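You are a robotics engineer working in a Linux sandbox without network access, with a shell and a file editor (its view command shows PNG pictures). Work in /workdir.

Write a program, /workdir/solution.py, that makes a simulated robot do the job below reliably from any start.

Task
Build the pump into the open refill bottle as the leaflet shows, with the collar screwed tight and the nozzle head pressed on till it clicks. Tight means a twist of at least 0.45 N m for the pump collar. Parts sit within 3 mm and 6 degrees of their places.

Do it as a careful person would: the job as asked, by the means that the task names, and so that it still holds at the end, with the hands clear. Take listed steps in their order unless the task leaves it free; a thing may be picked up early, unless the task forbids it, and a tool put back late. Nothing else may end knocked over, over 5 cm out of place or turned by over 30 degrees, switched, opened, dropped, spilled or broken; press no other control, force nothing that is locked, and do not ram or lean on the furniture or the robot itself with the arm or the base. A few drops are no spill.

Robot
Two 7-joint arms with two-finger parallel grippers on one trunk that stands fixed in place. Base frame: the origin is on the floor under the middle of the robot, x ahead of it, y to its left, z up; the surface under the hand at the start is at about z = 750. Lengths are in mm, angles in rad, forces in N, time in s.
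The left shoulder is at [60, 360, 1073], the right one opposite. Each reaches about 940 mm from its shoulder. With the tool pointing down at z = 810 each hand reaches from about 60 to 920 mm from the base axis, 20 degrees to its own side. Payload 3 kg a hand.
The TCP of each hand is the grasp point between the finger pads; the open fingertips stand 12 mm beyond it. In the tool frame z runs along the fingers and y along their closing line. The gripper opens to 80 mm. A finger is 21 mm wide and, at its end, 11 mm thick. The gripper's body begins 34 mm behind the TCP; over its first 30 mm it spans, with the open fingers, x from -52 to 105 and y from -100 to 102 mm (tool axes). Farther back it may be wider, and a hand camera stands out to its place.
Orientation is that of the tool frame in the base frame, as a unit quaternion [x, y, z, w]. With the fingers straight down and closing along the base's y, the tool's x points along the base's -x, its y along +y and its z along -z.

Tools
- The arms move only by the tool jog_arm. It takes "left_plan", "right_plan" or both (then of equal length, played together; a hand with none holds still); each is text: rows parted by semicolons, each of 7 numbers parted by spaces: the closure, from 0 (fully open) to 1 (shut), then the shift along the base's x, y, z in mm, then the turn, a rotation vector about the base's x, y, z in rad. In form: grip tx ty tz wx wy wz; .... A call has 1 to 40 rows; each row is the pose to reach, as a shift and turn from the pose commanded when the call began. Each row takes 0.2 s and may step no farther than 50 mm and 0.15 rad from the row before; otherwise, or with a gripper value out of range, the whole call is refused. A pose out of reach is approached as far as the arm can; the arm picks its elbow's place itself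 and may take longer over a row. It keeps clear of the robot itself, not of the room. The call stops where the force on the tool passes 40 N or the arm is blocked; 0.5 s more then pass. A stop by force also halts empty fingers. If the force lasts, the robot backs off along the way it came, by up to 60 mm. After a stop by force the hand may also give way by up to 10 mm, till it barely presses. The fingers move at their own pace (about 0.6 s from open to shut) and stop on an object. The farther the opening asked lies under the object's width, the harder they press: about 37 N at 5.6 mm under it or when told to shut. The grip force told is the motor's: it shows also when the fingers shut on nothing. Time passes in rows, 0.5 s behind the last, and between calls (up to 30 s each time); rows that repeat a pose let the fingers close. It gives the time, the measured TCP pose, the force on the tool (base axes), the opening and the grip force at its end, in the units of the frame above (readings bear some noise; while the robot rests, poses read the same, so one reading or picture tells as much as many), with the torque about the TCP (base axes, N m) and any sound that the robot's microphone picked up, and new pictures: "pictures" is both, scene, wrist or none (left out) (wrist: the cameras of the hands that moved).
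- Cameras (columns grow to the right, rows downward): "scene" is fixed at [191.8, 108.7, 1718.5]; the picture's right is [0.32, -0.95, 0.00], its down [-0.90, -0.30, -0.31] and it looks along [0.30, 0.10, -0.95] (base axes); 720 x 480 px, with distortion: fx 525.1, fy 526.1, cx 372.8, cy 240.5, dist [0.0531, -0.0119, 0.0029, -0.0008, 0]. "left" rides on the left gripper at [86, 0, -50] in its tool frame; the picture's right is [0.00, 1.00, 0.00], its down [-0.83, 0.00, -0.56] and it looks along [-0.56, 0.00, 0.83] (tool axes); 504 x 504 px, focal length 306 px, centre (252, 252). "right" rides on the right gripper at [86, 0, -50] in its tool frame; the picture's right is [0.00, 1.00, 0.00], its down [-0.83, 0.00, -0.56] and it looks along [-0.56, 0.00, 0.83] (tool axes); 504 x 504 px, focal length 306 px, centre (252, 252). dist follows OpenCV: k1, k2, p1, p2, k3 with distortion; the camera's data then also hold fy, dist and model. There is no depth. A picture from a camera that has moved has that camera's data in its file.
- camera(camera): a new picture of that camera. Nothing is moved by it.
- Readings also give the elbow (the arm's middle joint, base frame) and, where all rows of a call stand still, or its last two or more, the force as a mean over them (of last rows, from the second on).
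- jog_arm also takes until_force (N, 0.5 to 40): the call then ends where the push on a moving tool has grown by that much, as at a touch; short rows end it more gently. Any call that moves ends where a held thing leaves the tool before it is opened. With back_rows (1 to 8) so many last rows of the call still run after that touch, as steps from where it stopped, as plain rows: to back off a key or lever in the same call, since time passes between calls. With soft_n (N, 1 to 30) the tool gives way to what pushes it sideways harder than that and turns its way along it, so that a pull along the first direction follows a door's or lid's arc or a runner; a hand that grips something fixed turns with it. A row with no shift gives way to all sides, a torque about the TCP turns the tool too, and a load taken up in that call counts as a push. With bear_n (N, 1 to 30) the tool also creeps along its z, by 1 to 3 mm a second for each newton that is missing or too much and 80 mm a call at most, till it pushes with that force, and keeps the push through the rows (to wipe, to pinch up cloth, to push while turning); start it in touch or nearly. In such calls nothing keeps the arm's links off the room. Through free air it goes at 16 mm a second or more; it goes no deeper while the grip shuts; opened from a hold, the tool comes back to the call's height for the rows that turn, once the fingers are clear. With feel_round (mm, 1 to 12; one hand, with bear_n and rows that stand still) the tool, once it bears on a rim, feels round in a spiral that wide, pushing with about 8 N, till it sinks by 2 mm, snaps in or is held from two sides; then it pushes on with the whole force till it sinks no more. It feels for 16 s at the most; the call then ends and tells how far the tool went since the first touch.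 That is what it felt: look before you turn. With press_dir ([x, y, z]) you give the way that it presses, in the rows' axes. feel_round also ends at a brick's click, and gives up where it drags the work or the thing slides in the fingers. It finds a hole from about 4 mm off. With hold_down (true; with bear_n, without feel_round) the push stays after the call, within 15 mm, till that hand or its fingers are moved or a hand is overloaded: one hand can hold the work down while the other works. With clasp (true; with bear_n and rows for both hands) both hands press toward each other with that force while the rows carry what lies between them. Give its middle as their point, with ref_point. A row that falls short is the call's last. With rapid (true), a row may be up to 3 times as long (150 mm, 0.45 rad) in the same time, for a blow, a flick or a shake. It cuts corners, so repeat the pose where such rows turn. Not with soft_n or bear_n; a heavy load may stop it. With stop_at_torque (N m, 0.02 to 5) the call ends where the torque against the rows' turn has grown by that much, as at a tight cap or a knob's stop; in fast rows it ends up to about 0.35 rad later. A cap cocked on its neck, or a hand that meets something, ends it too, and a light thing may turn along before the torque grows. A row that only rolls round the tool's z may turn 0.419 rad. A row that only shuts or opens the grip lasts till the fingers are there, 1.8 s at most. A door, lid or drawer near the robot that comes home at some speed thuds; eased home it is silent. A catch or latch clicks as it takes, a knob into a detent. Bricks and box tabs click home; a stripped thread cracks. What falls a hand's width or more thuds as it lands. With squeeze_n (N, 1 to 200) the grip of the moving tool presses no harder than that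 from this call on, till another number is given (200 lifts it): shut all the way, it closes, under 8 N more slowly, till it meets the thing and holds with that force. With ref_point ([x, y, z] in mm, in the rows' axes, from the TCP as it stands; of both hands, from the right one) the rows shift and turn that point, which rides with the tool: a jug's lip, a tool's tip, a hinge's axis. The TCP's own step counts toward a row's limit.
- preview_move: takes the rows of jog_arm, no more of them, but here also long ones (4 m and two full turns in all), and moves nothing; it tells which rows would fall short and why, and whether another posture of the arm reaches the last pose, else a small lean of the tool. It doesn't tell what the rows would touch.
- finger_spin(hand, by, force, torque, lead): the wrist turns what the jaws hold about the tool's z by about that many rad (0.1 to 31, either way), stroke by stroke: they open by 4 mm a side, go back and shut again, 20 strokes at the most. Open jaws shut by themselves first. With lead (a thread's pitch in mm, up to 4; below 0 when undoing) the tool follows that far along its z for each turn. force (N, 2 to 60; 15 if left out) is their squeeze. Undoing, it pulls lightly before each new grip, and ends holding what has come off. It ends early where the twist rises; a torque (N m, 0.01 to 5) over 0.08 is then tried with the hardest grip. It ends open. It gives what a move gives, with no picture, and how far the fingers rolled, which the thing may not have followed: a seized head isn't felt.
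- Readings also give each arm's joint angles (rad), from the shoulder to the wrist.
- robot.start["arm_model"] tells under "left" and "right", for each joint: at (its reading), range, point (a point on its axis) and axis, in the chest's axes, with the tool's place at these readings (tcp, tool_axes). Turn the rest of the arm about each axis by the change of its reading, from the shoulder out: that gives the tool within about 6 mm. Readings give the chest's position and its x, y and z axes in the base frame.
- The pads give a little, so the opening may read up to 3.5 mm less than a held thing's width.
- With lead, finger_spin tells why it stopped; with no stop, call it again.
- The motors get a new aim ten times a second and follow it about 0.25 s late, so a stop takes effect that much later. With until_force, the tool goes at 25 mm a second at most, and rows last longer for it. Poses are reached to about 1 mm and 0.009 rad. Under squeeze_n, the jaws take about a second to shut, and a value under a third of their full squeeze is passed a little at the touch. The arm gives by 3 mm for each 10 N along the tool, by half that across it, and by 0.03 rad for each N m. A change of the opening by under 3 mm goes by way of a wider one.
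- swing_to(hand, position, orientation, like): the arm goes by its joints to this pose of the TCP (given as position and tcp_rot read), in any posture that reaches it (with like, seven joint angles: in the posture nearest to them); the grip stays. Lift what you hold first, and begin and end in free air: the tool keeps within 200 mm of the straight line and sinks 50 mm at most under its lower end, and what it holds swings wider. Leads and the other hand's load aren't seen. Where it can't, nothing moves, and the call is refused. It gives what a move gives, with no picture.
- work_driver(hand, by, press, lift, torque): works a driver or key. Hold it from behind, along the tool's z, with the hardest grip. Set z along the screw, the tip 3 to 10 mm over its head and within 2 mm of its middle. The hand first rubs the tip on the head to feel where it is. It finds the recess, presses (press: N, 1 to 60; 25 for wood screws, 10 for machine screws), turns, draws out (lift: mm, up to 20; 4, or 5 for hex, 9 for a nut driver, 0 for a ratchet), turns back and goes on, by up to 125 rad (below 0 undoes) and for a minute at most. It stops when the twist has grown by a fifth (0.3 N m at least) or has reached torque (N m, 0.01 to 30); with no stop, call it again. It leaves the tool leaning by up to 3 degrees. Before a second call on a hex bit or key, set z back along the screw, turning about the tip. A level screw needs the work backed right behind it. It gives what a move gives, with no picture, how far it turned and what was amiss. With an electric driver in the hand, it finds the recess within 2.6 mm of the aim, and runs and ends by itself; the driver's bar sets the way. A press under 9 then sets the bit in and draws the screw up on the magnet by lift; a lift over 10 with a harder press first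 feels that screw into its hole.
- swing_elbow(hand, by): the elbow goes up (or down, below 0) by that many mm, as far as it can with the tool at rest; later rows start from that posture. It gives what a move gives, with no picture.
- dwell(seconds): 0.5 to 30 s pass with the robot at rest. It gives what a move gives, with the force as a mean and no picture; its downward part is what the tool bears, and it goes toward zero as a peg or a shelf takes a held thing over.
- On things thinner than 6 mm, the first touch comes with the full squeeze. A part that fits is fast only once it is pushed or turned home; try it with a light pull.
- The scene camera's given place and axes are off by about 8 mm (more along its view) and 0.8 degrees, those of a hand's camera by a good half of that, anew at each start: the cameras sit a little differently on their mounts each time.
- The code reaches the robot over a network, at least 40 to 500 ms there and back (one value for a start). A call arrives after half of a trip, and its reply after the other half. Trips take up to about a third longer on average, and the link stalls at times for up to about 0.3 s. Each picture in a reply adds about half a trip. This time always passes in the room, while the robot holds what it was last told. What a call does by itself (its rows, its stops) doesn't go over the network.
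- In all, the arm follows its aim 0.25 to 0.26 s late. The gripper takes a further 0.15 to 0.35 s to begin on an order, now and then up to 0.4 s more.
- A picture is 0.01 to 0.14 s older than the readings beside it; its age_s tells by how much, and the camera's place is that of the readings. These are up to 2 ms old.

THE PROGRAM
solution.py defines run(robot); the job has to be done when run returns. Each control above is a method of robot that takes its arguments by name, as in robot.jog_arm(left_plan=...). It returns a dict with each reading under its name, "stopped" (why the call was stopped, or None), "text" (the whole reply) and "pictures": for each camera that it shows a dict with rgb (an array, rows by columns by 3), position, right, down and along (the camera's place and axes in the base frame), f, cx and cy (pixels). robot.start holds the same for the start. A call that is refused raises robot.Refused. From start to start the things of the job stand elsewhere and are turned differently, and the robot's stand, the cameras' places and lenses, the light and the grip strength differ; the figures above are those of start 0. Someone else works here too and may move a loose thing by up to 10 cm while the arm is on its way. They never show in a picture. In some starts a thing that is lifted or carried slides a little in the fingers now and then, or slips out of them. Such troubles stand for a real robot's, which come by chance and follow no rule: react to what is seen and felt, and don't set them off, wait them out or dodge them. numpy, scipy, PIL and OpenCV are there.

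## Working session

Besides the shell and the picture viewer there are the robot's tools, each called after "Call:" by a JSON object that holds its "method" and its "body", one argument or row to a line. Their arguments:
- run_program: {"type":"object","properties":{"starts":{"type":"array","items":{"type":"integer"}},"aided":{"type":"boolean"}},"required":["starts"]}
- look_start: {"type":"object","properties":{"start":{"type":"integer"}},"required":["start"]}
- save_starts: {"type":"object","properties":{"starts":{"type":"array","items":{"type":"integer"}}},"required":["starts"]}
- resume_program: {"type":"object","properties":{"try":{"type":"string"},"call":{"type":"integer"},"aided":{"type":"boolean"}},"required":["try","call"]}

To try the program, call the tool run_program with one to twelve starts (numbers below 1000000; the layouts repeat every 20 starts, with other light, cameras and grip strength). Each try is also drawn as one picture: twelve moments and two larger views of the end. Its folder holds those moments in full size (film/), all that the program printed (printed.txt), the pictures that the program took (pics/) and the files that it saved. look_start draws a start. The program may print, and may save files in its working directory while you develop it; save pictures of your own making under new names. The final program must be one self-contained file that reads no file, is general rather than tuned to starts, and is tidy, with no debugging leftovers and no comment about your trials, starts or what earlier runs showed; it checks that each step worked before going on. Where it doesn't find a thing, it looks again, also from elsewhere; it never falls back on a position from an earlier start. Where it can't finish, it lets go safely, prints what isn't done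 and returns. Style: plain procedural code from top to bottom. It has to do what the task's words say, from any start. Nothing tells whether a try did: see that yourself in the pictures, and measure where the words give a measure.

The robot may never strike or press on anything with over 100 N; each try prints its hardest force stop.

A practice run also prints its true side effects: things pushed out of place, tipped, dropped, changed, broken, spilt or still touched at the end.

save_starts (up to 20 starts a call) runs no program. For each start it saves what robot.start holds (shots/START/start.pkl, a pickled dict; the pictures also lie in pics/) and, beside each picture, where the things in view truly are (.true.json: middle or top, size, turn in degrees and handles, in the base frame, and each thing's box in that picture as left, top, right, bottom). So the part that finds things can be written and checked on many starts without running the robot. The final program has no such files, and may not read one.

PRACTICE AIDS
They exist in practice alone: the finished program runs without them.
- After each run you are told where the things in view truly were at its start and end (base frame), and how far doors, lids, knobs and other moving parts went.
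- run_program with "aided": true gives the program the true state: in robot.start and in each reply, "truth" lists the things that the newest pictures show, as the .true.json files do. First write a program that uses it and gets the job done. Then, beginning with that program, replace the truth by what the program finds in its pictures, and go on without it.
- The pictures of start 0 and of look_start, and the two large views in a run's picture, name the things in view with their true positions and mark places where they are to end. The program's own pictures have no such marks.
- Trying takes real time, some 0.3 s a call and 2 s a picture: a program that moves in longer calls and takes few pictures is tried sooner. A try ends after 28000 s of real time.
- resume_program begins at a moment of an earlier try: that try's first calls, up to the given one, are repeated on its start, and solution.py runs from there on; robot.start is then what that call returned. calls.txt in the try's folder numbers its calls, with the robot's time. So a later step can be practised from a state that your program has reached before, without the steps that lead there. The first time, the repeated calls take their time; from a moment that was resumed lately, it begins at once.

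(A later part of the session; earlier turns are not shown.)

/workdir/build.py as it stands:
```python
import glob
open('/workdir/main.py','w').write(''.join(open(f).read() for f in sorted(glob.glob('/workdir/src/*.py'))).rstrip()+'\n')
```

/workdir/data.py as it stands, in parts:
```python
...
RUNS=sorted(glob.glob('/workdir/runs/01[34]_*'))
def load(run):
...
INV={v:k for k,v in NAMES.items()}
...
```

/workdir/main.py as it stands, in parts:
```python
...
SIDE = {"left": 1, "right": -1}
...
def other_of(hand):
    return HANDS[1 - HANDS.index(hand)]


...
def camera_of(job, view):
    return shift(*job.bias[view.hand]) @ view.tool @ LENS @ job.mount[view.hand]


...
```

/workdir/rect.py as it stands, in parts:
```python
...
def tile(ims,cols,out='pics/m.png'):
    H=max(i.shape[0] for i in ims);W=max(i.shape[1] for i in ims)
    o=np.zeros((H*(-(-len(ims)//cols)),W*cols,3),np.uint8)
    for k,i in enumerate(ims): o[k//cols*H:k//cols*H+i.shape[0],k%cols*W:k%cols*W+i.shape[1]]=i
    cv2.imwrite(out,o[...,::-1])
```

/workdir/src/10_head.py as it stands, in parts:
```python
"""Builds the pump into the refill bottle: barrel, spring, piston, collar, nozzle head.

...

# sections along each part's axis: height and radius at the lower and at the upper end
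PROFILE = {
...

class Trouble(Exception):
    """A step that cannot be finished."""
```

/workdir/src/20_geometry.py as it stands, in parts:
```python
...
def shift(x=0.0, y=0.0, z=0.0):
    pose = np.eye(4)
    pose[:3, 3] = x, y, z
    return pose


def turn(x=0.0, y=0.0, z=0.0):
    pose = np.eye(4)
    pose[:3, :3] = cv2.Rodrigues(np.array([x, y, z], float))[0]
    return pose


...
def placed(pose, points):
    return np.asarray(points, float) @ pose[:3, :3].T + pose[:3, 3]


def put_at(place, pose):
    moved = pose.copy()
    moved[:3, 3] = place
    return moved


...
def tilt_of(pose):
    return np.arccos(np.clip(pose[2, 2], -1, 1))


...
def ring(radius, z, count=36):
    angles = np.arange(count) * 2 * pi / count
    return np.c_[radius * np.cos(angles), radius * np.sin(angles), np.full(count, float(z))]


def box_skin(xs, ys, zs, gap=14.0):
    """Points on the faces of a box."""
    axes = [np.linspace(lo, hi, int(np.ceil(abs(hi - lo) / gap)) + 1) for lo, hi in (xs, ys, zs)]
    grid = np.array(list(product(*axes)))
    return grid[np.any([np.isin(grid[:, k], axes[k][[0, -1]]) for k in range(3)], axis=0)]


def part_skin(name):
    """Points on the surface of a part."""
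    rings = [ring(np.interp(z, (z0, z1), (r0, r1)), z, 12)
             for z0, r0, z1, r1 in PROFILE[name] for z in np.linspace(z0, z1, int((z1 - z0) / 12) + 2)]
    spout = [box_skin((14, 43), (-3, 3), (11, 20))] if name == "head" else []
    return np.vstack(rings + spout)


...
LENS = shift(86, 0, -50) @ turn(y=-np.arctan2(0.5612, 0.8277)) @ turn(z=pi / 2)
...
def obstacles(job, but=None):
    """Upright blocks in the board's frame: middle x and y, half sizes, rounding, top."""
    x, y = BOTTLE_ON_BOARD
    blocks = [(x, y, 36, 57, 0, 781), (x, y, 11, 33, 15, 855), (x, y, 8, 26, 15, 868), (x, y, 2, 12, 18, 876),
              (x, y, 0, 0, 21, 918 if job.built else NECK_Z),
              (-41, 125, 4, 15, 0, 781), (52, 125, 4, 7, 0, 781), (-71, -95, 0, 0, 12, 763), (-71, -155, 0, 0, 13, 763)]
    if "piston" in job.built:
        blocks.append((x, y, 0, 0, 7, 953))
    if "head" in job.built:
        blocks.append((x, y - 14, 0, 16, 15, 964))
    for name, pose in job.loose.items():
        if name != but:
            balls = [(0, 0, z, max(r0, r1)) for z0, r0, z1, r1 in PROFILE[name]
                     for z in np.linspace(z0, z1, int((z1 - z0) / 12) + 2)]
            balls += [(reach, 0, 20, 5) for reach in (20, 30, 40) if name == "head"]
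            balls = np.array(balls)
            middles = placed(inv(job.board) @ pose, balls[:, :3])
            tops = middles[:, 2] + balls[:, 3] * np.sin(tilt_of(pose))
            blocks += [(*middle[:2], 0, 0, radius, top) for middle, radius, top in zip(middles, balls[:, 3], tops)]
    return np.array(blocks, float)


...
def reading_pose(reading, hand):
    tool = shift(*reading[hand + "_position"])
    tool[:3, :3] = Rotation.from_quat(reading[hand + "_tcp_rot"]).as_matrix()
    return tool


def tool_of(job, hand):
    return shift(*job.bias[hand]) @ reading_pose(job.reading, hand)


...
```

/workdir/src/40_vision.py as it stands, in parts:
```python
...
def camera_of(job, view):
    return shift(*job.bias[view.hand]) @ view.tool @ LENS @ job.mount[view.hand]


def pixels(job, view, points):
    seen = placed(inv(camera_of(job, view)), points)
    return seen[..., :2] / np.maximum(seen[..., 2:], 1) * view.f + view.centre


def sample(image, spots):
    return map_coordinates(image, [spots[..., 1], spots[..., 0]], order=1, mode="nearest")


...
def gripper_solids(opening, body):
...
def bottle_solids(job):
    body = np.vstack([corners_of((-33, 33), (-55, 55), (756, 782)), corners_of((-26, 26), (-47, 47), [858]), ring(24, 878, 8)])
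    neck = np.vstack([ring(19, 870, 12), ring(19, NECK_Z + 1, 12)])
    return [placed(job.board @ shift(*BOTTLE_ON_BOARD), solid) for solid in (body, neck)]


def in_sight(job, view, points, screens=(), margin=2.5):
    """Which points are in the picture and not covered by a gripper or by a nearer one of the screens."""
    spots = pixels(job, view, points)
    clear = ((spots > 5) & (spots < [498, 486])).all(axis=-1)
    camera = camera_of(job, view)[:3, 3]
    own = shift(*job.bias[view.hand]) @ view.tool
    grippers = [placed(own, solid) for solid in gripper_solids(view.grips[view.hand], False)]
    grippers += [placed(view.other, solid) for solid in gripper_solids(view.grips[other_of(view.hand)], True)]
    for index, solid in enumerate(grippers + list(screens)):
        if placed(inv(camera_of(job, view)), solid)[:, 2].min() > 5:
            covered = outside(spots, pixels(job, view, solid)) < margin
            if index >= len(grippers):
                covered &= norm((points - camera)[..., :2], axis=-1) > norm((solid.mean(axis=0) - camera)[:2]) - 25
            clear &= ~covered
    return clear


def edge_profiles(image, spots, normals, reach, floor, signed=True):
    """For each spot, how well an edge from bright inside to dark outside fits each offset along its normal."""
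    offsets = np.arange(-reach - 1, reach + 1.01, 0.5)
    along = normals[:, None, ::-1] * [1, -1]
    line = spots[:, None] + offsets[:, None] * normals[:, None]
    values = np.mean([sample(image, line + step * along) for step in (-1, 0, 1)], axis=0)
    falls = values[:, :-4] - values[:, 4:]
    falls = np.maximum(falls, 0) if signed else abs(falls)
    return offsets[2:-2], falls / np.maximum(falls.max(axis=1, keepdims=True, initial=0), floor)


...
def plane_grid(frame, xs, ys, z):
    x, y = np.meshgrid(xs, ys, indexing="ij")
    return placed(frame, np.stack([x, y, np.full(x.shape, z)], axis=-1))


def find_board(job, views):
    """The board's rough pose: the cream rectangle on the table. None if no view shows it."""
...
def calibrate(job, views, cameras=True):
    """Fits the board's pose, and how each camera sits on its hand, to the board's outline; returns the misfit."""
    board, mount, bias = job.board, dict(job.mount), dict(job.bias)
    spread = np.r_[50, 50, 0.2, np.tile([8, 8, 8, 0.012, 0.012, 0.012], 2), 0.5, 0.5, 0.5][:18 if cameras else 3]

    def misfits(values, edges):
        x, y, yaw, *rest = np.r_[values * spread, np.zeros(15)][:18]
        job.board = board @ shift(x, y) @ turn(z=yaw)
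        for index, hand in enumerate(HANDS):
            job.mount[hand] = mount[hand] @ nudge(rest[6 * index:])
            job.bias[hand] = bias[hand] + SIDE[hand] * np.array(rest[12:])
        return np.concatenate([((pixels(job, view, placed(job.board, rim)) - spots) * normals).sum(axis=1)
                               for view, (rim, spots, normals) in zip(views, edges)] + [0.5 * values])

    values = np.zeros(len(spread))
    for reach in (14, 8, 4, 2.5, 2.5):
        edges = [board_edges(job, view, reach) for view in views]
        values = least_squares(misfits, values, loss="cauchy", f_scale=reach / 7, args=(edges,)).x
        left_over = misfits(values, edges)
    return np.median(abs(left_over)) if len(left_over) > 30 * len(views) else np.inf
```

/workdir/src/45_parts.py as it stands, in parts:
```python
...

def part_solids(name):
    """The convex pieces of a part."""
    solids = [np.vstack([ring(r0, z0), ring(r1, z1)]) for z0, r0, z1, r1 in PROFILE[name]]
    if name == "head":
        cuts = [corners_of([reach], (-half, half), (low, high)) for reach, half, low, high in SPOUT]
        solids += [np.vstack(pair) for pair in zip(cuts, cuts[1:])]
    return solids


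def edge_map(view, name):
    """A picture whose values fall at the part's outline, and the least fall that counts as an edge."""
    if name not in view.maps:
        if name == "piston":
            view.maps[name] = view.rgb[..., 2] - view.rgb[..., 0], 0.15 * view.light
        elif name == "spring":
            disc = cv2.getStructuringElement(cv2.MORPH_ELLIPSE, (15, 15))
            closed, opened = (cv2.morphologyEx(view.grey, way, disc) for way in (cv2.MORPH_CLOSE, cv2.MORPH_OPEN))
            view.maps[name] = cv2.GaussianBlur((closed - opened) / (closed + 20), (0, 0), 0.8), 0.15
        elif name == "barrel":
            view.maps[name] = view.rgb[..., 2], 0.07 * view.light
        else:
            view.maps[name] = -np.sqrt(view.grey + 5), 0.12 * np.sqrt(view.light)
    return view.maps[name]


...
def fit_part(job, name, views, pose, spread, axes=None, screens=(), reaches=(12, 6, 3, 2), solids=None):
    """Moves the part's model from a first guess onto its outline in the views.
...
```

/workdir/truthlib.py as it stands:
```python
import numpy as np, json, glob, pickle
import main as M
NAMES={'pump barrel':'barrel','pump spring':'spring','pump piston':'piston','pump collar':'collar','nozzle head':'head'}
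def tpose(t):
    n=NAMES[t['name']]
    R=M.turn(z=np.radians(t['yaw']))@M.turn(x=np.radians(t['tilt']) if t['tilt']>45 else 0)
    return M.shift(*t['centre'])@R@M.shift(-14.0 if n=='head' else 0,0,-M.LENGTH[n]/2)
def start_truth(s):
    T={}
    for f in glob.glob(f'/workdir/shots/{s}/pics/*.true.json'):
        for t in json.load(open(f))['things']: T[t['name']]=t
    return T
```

View /workdir/pics/s_head.png

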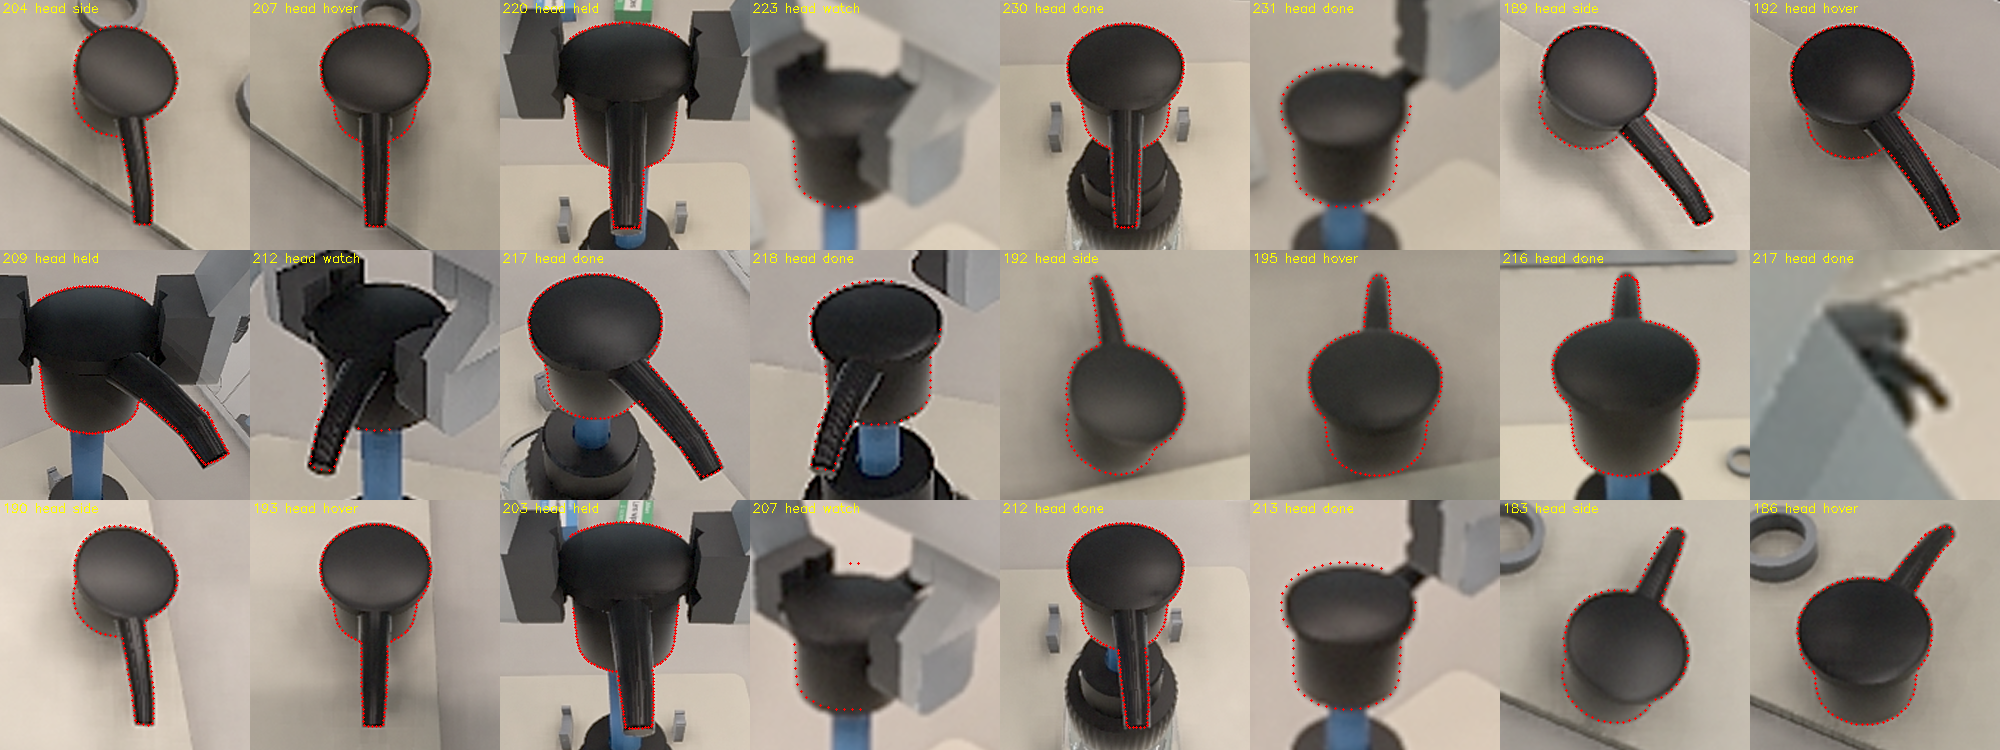

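```bash
cd /workdir; python - <<'E'
import re
def sub(f,a,b):
    s=open(f).read(); assert a in s,(f,a); open(f,'w').write(s.replace(a,b))
s=open('src/10_head.py').read()
i=s.index('# sections along'); j=s.index('class Trouble')
s=s[:i]+'''# the convex pieces of each part, as heights and radii along its axis
PROFILE = {
    "barrel": [[(0, 3), (85, 3)], [(85, 3), (95, 11), (133, 11)], [(132.7, 17.5), (134.3, 17.5)], [(134, 11), (150, 11)]],
    "spring": [[(0.5, 7.25), (39.5, 7.25)]],
    "piston": [[(0, 7.3), (1.5, 8.1), (12, 8.1)], [(12, 4.9), (50.4, 4.9), (52, 4)]],
    "collar": [[(0, 21), (16.4, 21), (18, 18.5)], [(17, 14.35), (34.4, 14.35), (36, 13)]],
    "head": [[(0, 12.3), (19, 12.3)], [(19, 14.8), (21.8, 14.8), (22.5, 1)]],
}
# cuts through the spout: distance from the axis, height, radius, droop
SPOUT = [(10, 19, 3.5, 0), (34.4, 18.2, 2.9, 0.3), (41.6, 15, 2.25, 0.6)]


'''+s[j:]
open('src/10_head.py','w').write(s)
sub('src/20_geometry.py','''def part_skin(name):
    """Points on the surface of a part."""
    rings = [ring(np.interp(z, (z0, z1), (r0, r1)), z, 12)
             for z0, r0, z1, r1 in PROFILE[name] for z in np.linspace(z0, z1, int((z1 - z0) / 12) + 2)]
    spout = [box_skin((14, 43), (-3, 3), (11, 20))] if name == "head" else []
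    return np.vstack(rings + spout)
''','''@cache
def part_discs(name):
    """Level discs that fill out a part: middle and radius."""
    discs = [(0, 0, z, np.interp(z, *np.transpose(piece))) for piece in PROFILE[name]
             for z in np.linspace(piece[0][0], piece[-1][0], int((piece[-1][0] - piece[0][0]) / 12) + 2)]
    return np.array(discs + [(reach, 0, z, 3.5) for reach in (20, 30, 40) for z in (14, 21) if name == "head"])


@cache
def part_skin(name):
    """Points on the surface of a part."""
    return np.vstack([ring(radius, z, 12) + [x, y, 0] for x, y, z, radius in part_discs(name)])
''')
s=open('src/20_geometry.py').read()
i=s.index('            balls = [(0, 0, z'); j=s.index('    return np.array(blocks, float)')
s=s[:i]+'''            middles, radii = placed(inv(job.board) @ pose, part_discs(name)[:, :3]), part_discs(name)[:, 3]
            blocks += [(x, y, 0, 0, radius, z + radius * np.sin(tilt_of(pose))) for (x, y, z), radius in zip(middles, radii)]
'''+s[j:]
open('src/20_geometry.py','w').write(s)
s=open('src/45_parts.py').read()
i=s.index('def part_solids'); j=s.index('def edge_map')
s=s[:i]+'''@cache
def part_solids(name):
    """The corners of the convex pieces of a part."""
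    solids = [np.vstack([ring(radius, z) for z, radius in piece]) for piece in PROFILE[name]]
    if name == "head":
        cuts = [placed(shift(reach, 0, z) @ turn(y=pi / 2 + droop), ring(radius, 0, 12)) for reach, z, radius, droop in SPOUT]
        solids += [np.vstack(pair) for pair in zip(cuts, cuts[1:])]
    return solids


'''+s[j:]
open('src/45_parts.py','w').write(s)
E
python build.py; cat > t.py <<'E'
from data import *
for run in RUNS:
    job,V=load(run); out=[]
    for n in ('piston','collar','head'):
      for t in ('hover','held','watch'):
        vs=[v for v in V if v.tag==n+' '+t]
        if not vs or vs[-1].T[INV[n]]['tilt']>2.5: out.append(' '*15); continue
        v=vs[-1]; g=tpose(v.T[INV[n]]); C=M.camera_of(job,v); ax=M.put_at(g[:3,3],C)
        p,q=M.fit_part(job,n,[v],g,[2,2,0,0,0,0],axes=ax,reaches=(6,3,2)); e=C[:3,:3].T@(p-g)[:3,3]
        out.append(f'{v.hand[0]}{"T" if v.tool[2,2]>-.5 else " "} {e[0]:5.1f}{e[1]:5.1f}  ')
    print(run[-2:],'|'.join(out),job.bias['left'])
print(V[-1].T['pump piston'],V[-1].T['nozzle head'])
E
OMP_NUM_THREADS=1 python t.py
```

```text
21 r   -0.6  0.2  |r   -0.6  0.7  |lT  -0.3 -0.6  |l   -0.0  0.1  |l   -0.0  0.6  |rT   0.3  1.0  |r   -0.6 -0.1  |r   -0.4  0.5  |lT   0.4 -0.7   [-0.115  0.197  0.921]
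20 l   -0.5 -0.2  |l   -0.5 -0.4  |rT  -0.1 -0.2  |r   -0.3  0.2  |r    0.2  0.5  |lT   0.3 -0.3  |l   -0.3 -0.0  |l    0.5  0.5  |rT  -0.2 -0.2   [-0.21   0.234 -0.252]
23 r    0.1  0.0  |r    0.1 -0.3  |lT   0.1 -0.9  |l    0.2 -0.0  |l    0.1  0.2  |rT  -0.4  1.1  |l    0.4  0.1  |l   -0.4  1.1  |                [-0.146  0.116  1.465]
24 l    0.3  0.0  |l    0.2  0.3  |rT   0.4  0.2  |r   -0.0  0.3  |               |               |               |               |                [-0.018  0.085  0.418]
25 l    0.3  0.2  |l    0.2  0.3  |rT   0.4  0.0  |r   -0.1  0.4  |r   -0.3  1.0  |lT   0.5 -0.1  |r   -0.3  0.6  |r   -0.3  1.0  |lT   0.7 -0.2   [-0.035  0.133 -0.057]
27 l   -0.0  0.3  |l   -0.5  0.8  |rT  -0.2  0.1  |l   -0.4  0.0  |l   -0.6  0.5  |rT   0.0 -0.7  |r    0.3  0.2  |               |                [ 0.117  0.14  -0.167]
28 r   -0.4 -0.2  |r   -0.3 -0.7  |lT  -0.7  0.7  |r   -0.4 -0.5  |r    0.0 -0.3  |lT   0.2 -0.6  |r   -0.1 -0.1  |r    0.1 -0.1  |lT   0.6  0.2   [ 0.063  0.019 -0.262]
29 r    0.7  0.8  |r    0.6  0.1  |lT   0.4  0.5  |               |               |               |r    0.7  0.6  |r    0.9  1.1  |                [0.291 0.274 0.179]
32 r   -0.6  0.0  |r   -0.3  1.0  |lT   0.1  0.8  |r   -0.2 -0.0  |r   -0.6  0.6  |lT  -0.8  0.5  |r   -0.3  0.3  |r   -0.0  0.6  |lT  -0.1  0.4   [ 0.021  0.189 -0.405]
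33 l    0.1  0.8  |l    0.2  1.4  |rT  -0.3  0.8  |r    0.4  0.0  |r   -0.4  0.1  |lT   0.2 -0.6  |r    0.1  0.9  |r    0.4  0.6  |lT   0.8 -0.5   [0.066 0.119 0.307]
34 r   -0.0  0.1  |r    0.0  0.2  |lT  -0.2 -1.0  |l   -0.3 -0.2  |l    0.2  0.1  |rT   0.6 -0.7  |r    0.8 -0.6  |r    0.3  0.7  |lT   0.0 -0.3   [0.04  0.16  0.219]
36 l   -0.6  0.2  |l   -0.3  0.6  |rT  -0.2 -0.5  |               |r   -0.1  0.5  |lT  -0.5  0.4  |r   -0.2 -0.2  |r    0.2 -0.1  |lT   0.1 -0.6   [-0.082  0.199 -0.175]
38 l   -0.5  0.5  |l   -0.1  0.2  |rT   0.2  0.8  |l   -0.4  0.2  |l   -0.1  0.5  |rT  -0.3  0.0  |r    0.1  0.2  |r   -0.5  0.4  |lT   0.4 -0.4   [-0.048  0.143  0.344]
{'name': 'pump piston', 'centre': [493.0, 29.0, 926.0], 'size': [17.0, 17.0, 52.0], 'yaw': -40.0, 'tilt': 0, 'foot_top_z': [900.0, 952.0]} {'name': 'nozzle head', 'centre': [493.0, 14.0, 951.0], 'size': [58.0, 30.0, 22.0], 'yaw': -91.0, 'tilt': 1, 'foot_top_z': [939.0, 964.0]}
```

```bash
cd /workdir; python - <<'E'
def sub(f,a,b):
    s=open(f).read(); assert a in s,(f,a); open(f,'w').write(s.replace(a,b))
sub('src/20_geometry.py','shift(*job.bias[hand]) @ reading_pose(job.reading, hand)','reading_pose(job.reading, hand)')
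sub('src/40_vision.py','shift(*job.bias[view.hand]) @ view.tool @ LENS','view.tool @ LENS')
sub('src/40_vision.py','''    own = shift(*job.bias[view.hand]) @ view.tool
    grippers = [placed(own, solid)''','''    grippers = [placed(view.tool, solid)''')
sub('src/40_vision.py','board, mount, bias = job.board, dict(job.mount), dict(job.bias)','board, mount = job.board, dict(job.mount)')
sub('src/40_vision.py',', 2), 0.5, 0.5, 0.5][:18 if cameras else 3]',', 2)][:15 if cameras else 3]')
sub('src/40_vision.py','np.zeros(15)][:18]','np.zeros(12)]')
sub('src/40_vision.py','''            job.bias[hand] = bias[hand] + SIDE[hand] * np.array(rest[12:])
''','')
E
python build.py; cat > recal.py <<'E'
from data import *
for run in RUNS:
    job,V=load(run); job.mount={h:np.eye(4) for h in M.HANDS}; vs=[v for v in V if v.tag in('first','survey')]
    job.board=M.find_board(job,vs[:1]); r=M.calibrate(job,vs); pickle.dump((job.board,job.mount,job.bias),open(run+'/cal.pkl','wb'))
    print(run[-2:],round(r,3),job.board[:2,3]+[10,0]-vs[-1].T['refill bottle']['centre'][:2],[job.mount[h][:3,3] for h in M.HANDS])
E
export OMP_NUM_THREADS=1; python recal.py; python t.py
```

```text
21 0.107 [-0.849  0.302] [array([-0.036,  3.137, -6.552]), array([-1.17 ,  2.082, -1.433])]
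20 0.152 [-0.177  0.332] [array([ 0.749, -0.125,  4.215]), array([ 2.395,  0.017, 10.286])]
23 0.109 [0.326 0.146] [array([-1.634,  2.141,  1.401]), array([-4.702,  1.5  , -3.05 ])]
24 0.091 [-0.713  0.283] [array([-6.136,  3.448,  3.748]), array([-0.556, -2.251, -2.855])]
25 0.084 [0.114 0.439] [array([-0.955,  4.814, -5.388]), array([-0.099,  1.429,  4.461])]
27 0.093 [-0.537 -0.46 ] [array([-1.326,  1.919,  8.354]), array([ 0.689, -1.63 , -5.288])]
28 0.09 [-0.031 -0.111] [array([ 0.291,  5.727, -6.277]), array([ -1.686,   3.038, -11.22 ])]
29 0.102 [-0.167  0.724] [array([-0.976, -2.246,  5.349]), array([1.078, 6.064, 1.529])]
32 0.112 [-0.475 -0.422] [array([4.153, 6.466, 6.46 ]), array([ 1.387,  1.171, -6.417])]
33 0.093 [-0.337 -0.03 ] [array([ 1.513,  2.754, -9.278]), array([-1.859,  2.518,  0.794])]
34 0.102 [-0.578  0.38 ] [array([ 0.022, -0.388, -8.261]), array([  1.029,   0.381, -10.528])]
36 0.109 [-0.455  0.134] [array([-6.588,  1.161, -2.494]), array([ 1.553, -0.645,  5.558])]
38 0.111 [-0.557 -0.065] [array([-5.43 ,  0.893, -6.902]), array([-3.391,  1.635, -1.063])]
21 r   -0.6  0.6  |r   -0.7  1.0  |lT  -0.6  0.3  |l   -0.5 -0.2  |l   -0.4  0.4  |rT  -0.1 -0.1  |r   -0.6  0.3  |r   -0.5  0.8  |lT   0.2  0.1   [-0.115  0.197  0.921]
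20 l   -0.2  0.3  |l   -0.5  0.0  |rT  -0.6  0.2  |r   -0.4  0.2  |r    0.1  0.7  |lT   0.1 -0.6  |l    0.1  0.1  |l    0.2  0.5  |rT  -0.6  0.0   [-0.21   0.234 -0.252]
23 r   -0.1  0.4  |r   -0.0  0.0  |lT  -0.0  0.7  |l    0.3 -0.2  |l    0.1  0.1  |rT  -0.7 -0.4  |l    0.3 -0.3  |l   -0.2  0.8  |                [-0.146  0.116  1.465]
24 l    0.3 -0.2  |l    0.2  0.1  |rT   0.3 -0.2  |r   -0.2  0.5  |               |               |               |               |                [-0.018  0.085  0.418]
25 l    0.3  0.3  |l    0.1  0.4  |rT   0.2  0.1  |r   -0.2  0.4  |r   -0.4  1.0  |lT   0.5 -0.2  |r   -0.3  0.6  |r   -0.4  1.1  |lT   0.8 -0.3   [-0.035  0.133 -0.057]
27 l   -0.3  0.3  |l   -0.6  0.8  |rT  -0.1  0.2  |l   -0.6 -0.0  |l   -0.8  0.5  |rT   0.2 -0.6  |r    0.1  0.2  |               |                [ 0.117  0.14  -0.167]
28 r   -0.4 -0.2  |r   -0.3 -0.7  |lT  -0.6  0.4  |r   -0.5 -0.5  |r    0.0 -0.3  |lT   0.2 -0.9  |r   -0.1 -0.1  |r    0.0 -0.2  |lT   0.7 -0.0   [ 0.063  0.019 -0.262]
29 r    0.6  1.3  |r    0.6  0.4  |lT   0.9  0.4  |               |               |               |r    0.7  1.1  |r    0.9  1.1  |                [0.291 0.274 0.179]
32 r   -0.6  0.1  |r   -0.3  1.0  |lT   0.1  0.4  |r   -0.2 -0.1  |r   -0.6  0.6  |lT  -0.8  0.1  |r   -0.3  0.3  |r   -0.2  0.6  |lT  -0.3  0.0   [ 0.021  0.189 -0.405]
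33 l    0.3  0.5  |l    0.2  1.1  |rT  -0.3  0.4  |r    0.3  0.2  |r   -0.4  0.3  |lT   0.3 -0.4  |r    0.1  1.1  |r    0.4  0.7  |lT   1.0 -0.4   [0.066 0.119 0.307]
34 r   -0.0  0.3  |r    0.1  0.3  |lT  -0.0 -0.9  |l   -0.1 -0.2  |l    0.2 -0.0  |rT   0.5 -1.1  |r    0.5 -0.5  |r    0.2  0.8  |lT   0.1 -0.3   [0.04  0.16  0.219]
36 l   -0.2  0.3  |l   -0.3  0.7  |rT  -0.4 -0.5  |               |r   -0.0  0.4  |lT  -0.5  0.1  |r   -0.3 -0.1  |r    0.2 -0.2  |lT   0.0 -0.9   [-0.082  0.199 -0.175]
38 l   -0.4  0.6  |l   -0.1  0.3  |rT   0.2  0.4  |l   -0.4  0.2  |l   -0.1  0.6  |rT  -0.2 -0.5  |r    0.3  0.4  |r   -0.6  0.4  |lT   0.5 -0.0   [-0.048  0.143  0.344]
{'name': 'pump piston', 'centre': [493.0, 29.0, 926.0], 'size': [17.0, 17.0, 52.0], 'yaw': -40.0, 'tilt': 0, 'foot_top_z': [900.0, 952.0]} {'name': 'nozzle head', 'centre': [493.0, 14.0, 951.0], 'size': [58.0, 30.0, 22.0], 'yaw': -91.0, 'tilt': 1, 'foot_top_z': [939.0, 964.0]}
```

```bash
cd /workdir; cat > t.py <<'E'
from data import *
def likeness(view,name):
    red, green, blue = cv2.split(cv2.GaussianBlur(view.rgb, (0, 0), 0.8))
    if name=='piston':
        tint=(blue-red)/(blue+red+20); v=(tint-np.median(tint)-0.15)/0.15
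    elif name=='spring':
        m=cv2.morphologyEx(view.grey,cv2.MORPH_BLACKHAT,np.ones((5,5)))
        mm=cv2.morphologyEx(m/ (cv2.dilate(view.grey,np.ones((5,5)))+0.3*view.light),cv2.MORPH_CLOSE,np.ones((5,5)))
        v=(cv2.morphologyEx(mm,cv2.MORPH_OPEN,np.ones((5,5)))-0.03)/0.07
    elif name=='barrel':
        back=cv2.medianBlur(blue.astype(np.uint8),61).astype(np.float32); v=(blue/(back+1)-1.02)/0.06
    else: v=(0.55-view.grey/view.light)/0.15
    return np.clip(v,0,1)
ims=[]
for run in [RUNS[i] for i in (0,1,6,9)]:
    job,V=load(run); v=[v for v in V if v.tag=='survey'][-2 if run!=RUNS[1] else 1]
    ims.append(v.rgb.astype(np.uint8)[::-1,::-1]); ims+=[np.dstack([(likeness(v,n)*255).astype(np.uint8)]*3)[::-1,::-1] for n in ('piston','spring','barrel','head')]
tile([cv2.resize(i,(400,400),interpolation=cv2.INTER_AREA) for i in ims],5)
E
OMP_NUM_THREADS=1 python t.py
```

```text
(no output)
```

View /workdir/pics/m.png

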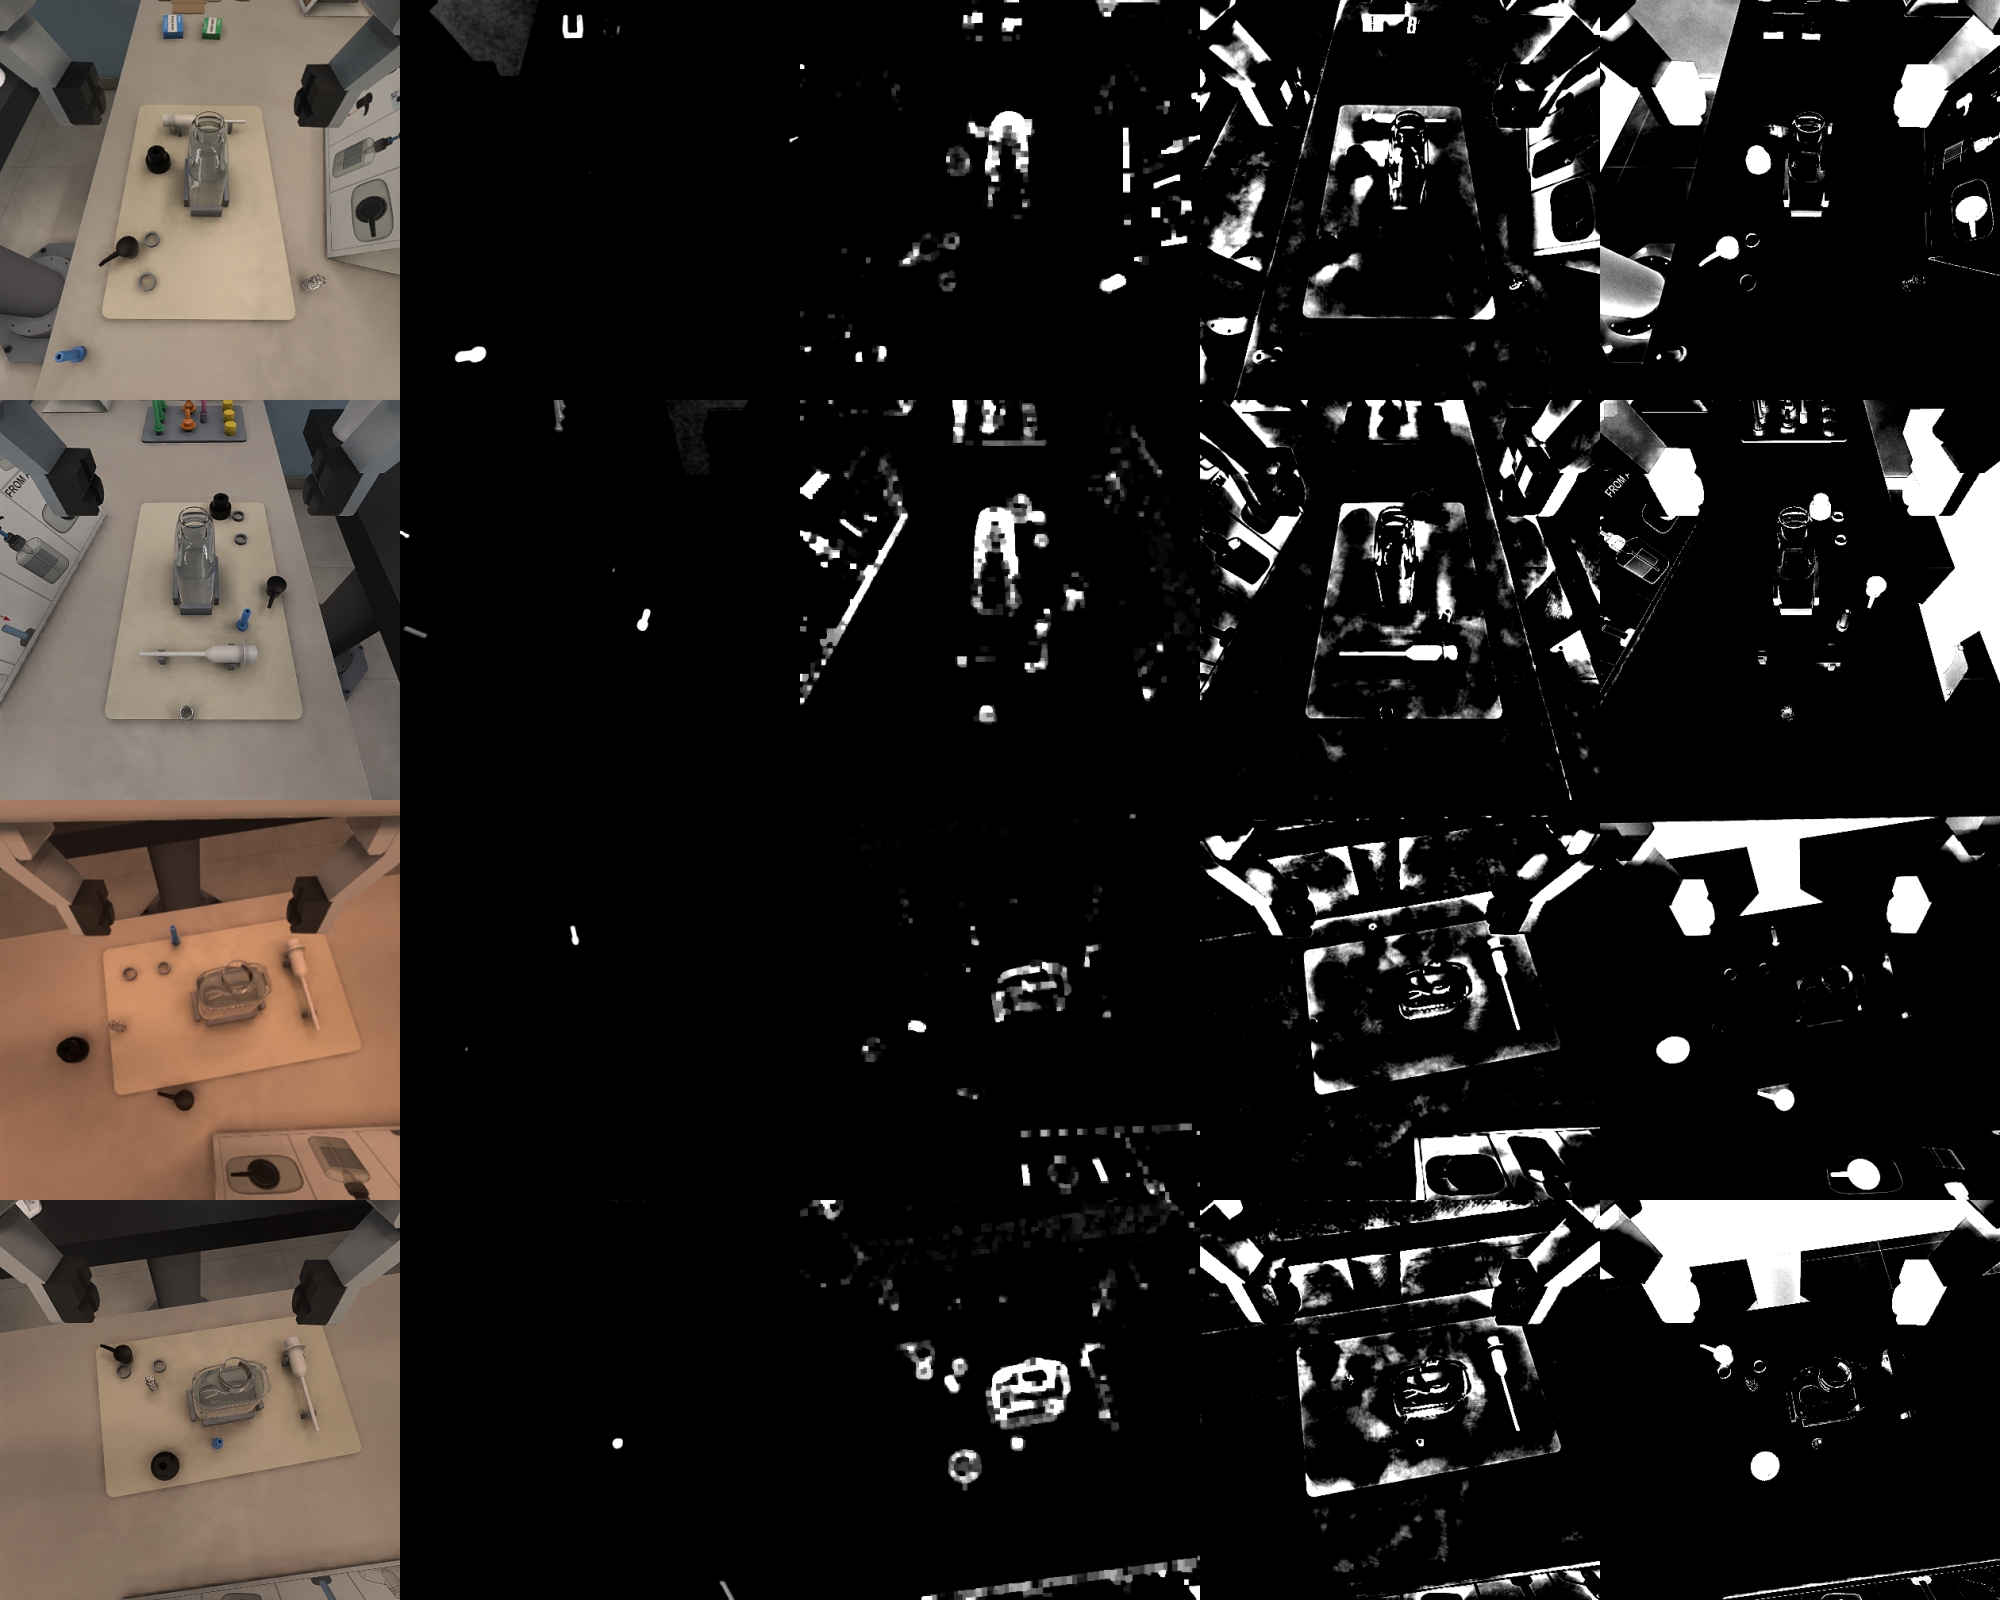

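```bash
cd /workdir; python - <<'E'
s=open('src/40_vision.py').read()
i=s.index('def in_sight'); j=s.index('def edge_profiles')
s=s[:i]+'''def in_sight(job, view, points, screens=(), margin=2.5):
    """Which points are in the picture and not covered by a gripper or by a nearer one of the screens."""
    camera = camera_of(job, view)
    grippers = [placed(view.tool, solid) for solid in gripper_solids(view.grips[view.hand], False)]
    grippers += [placed(view.other, solid) for solid in gripper_solids(view.grips[other_of(view.hand)], True)]
    free_range = np.zeros(view.grey.shape, np.float32)
    free_range[5:486, 5:498] = np.inf
    for index, solid in enumerate(list(screens) + grippers):
        if placed(inv(camera), solid)[:, 2].min() > 5:
            hull = cv2.convexHull(np.rint(pixels(job, view, solid)).astype(np.int32))
            reach = norm(solid.mean(axis=0)[:2] - camera[:2, 3]) - 25 if index < len(screens) else 0
            cv2.fillConvexPoly(free_range, hull, reach)
            cv2.polylines(free_range, [hull], True, reach, int(2 * margin))
    return norm(points[..., :2] - camera[:2, 3], axis=-1) < sample(free_range, pixels(job, view, points), 0)


'''+s[j:]
s=s.replace('''def sample(image, spots):
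    return map_coordinates(image, [spots[..., 1], spots[..., 0]], order=1, mode="nearest")''','''def sample(image, spots, order=1):
    return map_coordinates(image, [spots[..., 1], spots[..., 0]], order=order, mode="nearest")''')
s=s.replace("free_range[5:486, 5:498] = np.inf","free_range[5:486, 5:498] = 5000")
open('src/40_vision.py','w').write(s)
E
python build.py; cat > t.py <<'E'
from data import *
ims=[]
for run in RUNS[:12]:
    job,V=load(run); vs=[v for v in V if v.tag in('first','survey')]
    g=M.plane_grid(job.board,np.arange(420,100,-2.),np.arange(480,-480,-2.),750); tot=0;cnt=0; t2=0
    for v in vs:
        s=M.in_sight(job,v,g,M.bottle_solids(job)); sp=M.pixels(job,v,g); r,gr,b=cv2.split(cv2.GaussianBlur(v.rgb,(0,0),1))
        f=(gr-r)/(gr+r+10); ref=M.plane_grid(job.board,np.arange(-170,170,10.),np.r_[-260:-205:10,210:260:10],750); ok=M.in_sight(job,v,ref)
        tot=tot+s*(M.sample(f,sp)-np.median(M.sample(f,M.pixels(job,v,ref))[ok]));cnt=cnt+s
        t2=t2+s*M.sample(cv2.morphologyEx(v.grey,cv2.MORPH_BLACKHAT,np.ones((7,7)))/v.light,sp)
    m=tot/np.maximum(cnt,1); a=np.clip(128+m*2500,0,255)*(cnt>0); b=np.clip(t2/np.maximum(cnt,1)*1200,0,255)
    im=np.dstack([np.vstack([a,b]).astype(np.uint8)]*3).copy(); lf=vs[-1].T.get('pump leaflet')
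    if lf:
        L=np.linalg.inv(job.board)@M.shift(*lf['centre'][:2],750)@M.turn(z=np.radians(lf['yaw']+90))@M.shift(-96)
        for p in M.placed(L,[(0,210,0),(0,-210,0)]): cv2.circle(im,(int((480-p[1])/2),int((420-p[0])/2)),3,(255,0,0))
    print(run[-2:],len(vs),lf); ims.append(im)
tile(ims,4)
E
OMP_NUM_THREADS=1 python t.py
```

```text
21 8 {'name': 'pump leaflet', 'centre': [909.0, 142.0, 883.0], 'size': [420.0, 193.0, 265.0], 'yaw': -103.0, 'tilt': 0, 'foot_top_z': [750.0, 1015.0]}
20 10 {'name': 'pump leaflet', 'centre': [809.0, 145.0, 883.0], 'size': [420.0, 193.0, 265.0], 'yaw': -101.0, 'tilt': 0, 'foot_top_z': [750.0, 1015.0]}
23 10 {'name': 'pump leaflet', 'centre': [959.0, 73.0, 883.0], 'size': [420.0, 193.0, 265.0], 'yaw': -88.0, 'tilt': 0, 'foot_top_z': [750.0, 1015.0]}
24 10 {'name': 'pump leaflet', 'centre': [905.0, 173.0, 883.0], 'size': [420.0, 193.0, 265.0], 'yaw': -88.0, 'tilt': 0, 'foot_top_z': [750.0, 1015.0]}
25 10 {'name': 'pump leaflet', 'centre': [852.0, 203.0, 883.0], 'size': [420.0, 193.0, 265.0], 'yaw': -84.0, 'tilt': 0, 'foot_top_z': [750.0, 1015.0]}
27 10 {'name': 'pump leaflet', 'centre': [854.0, 145.0, 883.0], 'size': [420.0, 193.0, 265.0], 'yaw': -85.0, 'tilt': 0, 'foot_top_z': [750.0, 1015.0]}
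28 10 {'name': 'pump leaflet', 'centre': [910.0, 163.0, 883.0], 'size': [420.0, 193.0, 265.0], 'yaw': -98.0, 'tilt': 0, 'foot_top_z': [750.0, 1015.0]}
29 10 {'name': 'pump leaflet', 'centre': [782.0, 47.0, 883.0], 'size': [420.0, 193.0, 265.0], 'yaw': -85.0, 'tilt': 0, 'foot_top_z': [750.0, 1015.0]}
32 10 {'name': 'pump leaflet', 'centre': [793.0, 182.0, 883.0], 'size': [420.0, 193.0, 265.0], 'yaw': -103.0, 'tilt': 0, 'foot_top_z': [750.0, 1015.0]}
33 10 {'name': 'pump leaflet', 'centre': [897.0, 44.0, 883.0], 'size': [420.0, 193.0, 265.0], 'yaw': -93.0, 'tilt': 0, 'foot_top_z': [750.0, 1015.0]}
34 10 {'name': 'pump leaflet', 'centre': [830.0, 63.0, 883.0], 'size': [420.0, 193.0, 265.0], 'yaw': -89.0, 'tilt': 0, 'foot_top_z': [750.0, 1015.0]}
36 10 {'name': 'pump leaflet', 'centre': [837.0, 47.0, 883.0], 'size': [420.0, 193.0, 265.0], 'yaw': -89.0, 'tilt': 0, 'foot_top_z': [750.0, 1015.0]}
```

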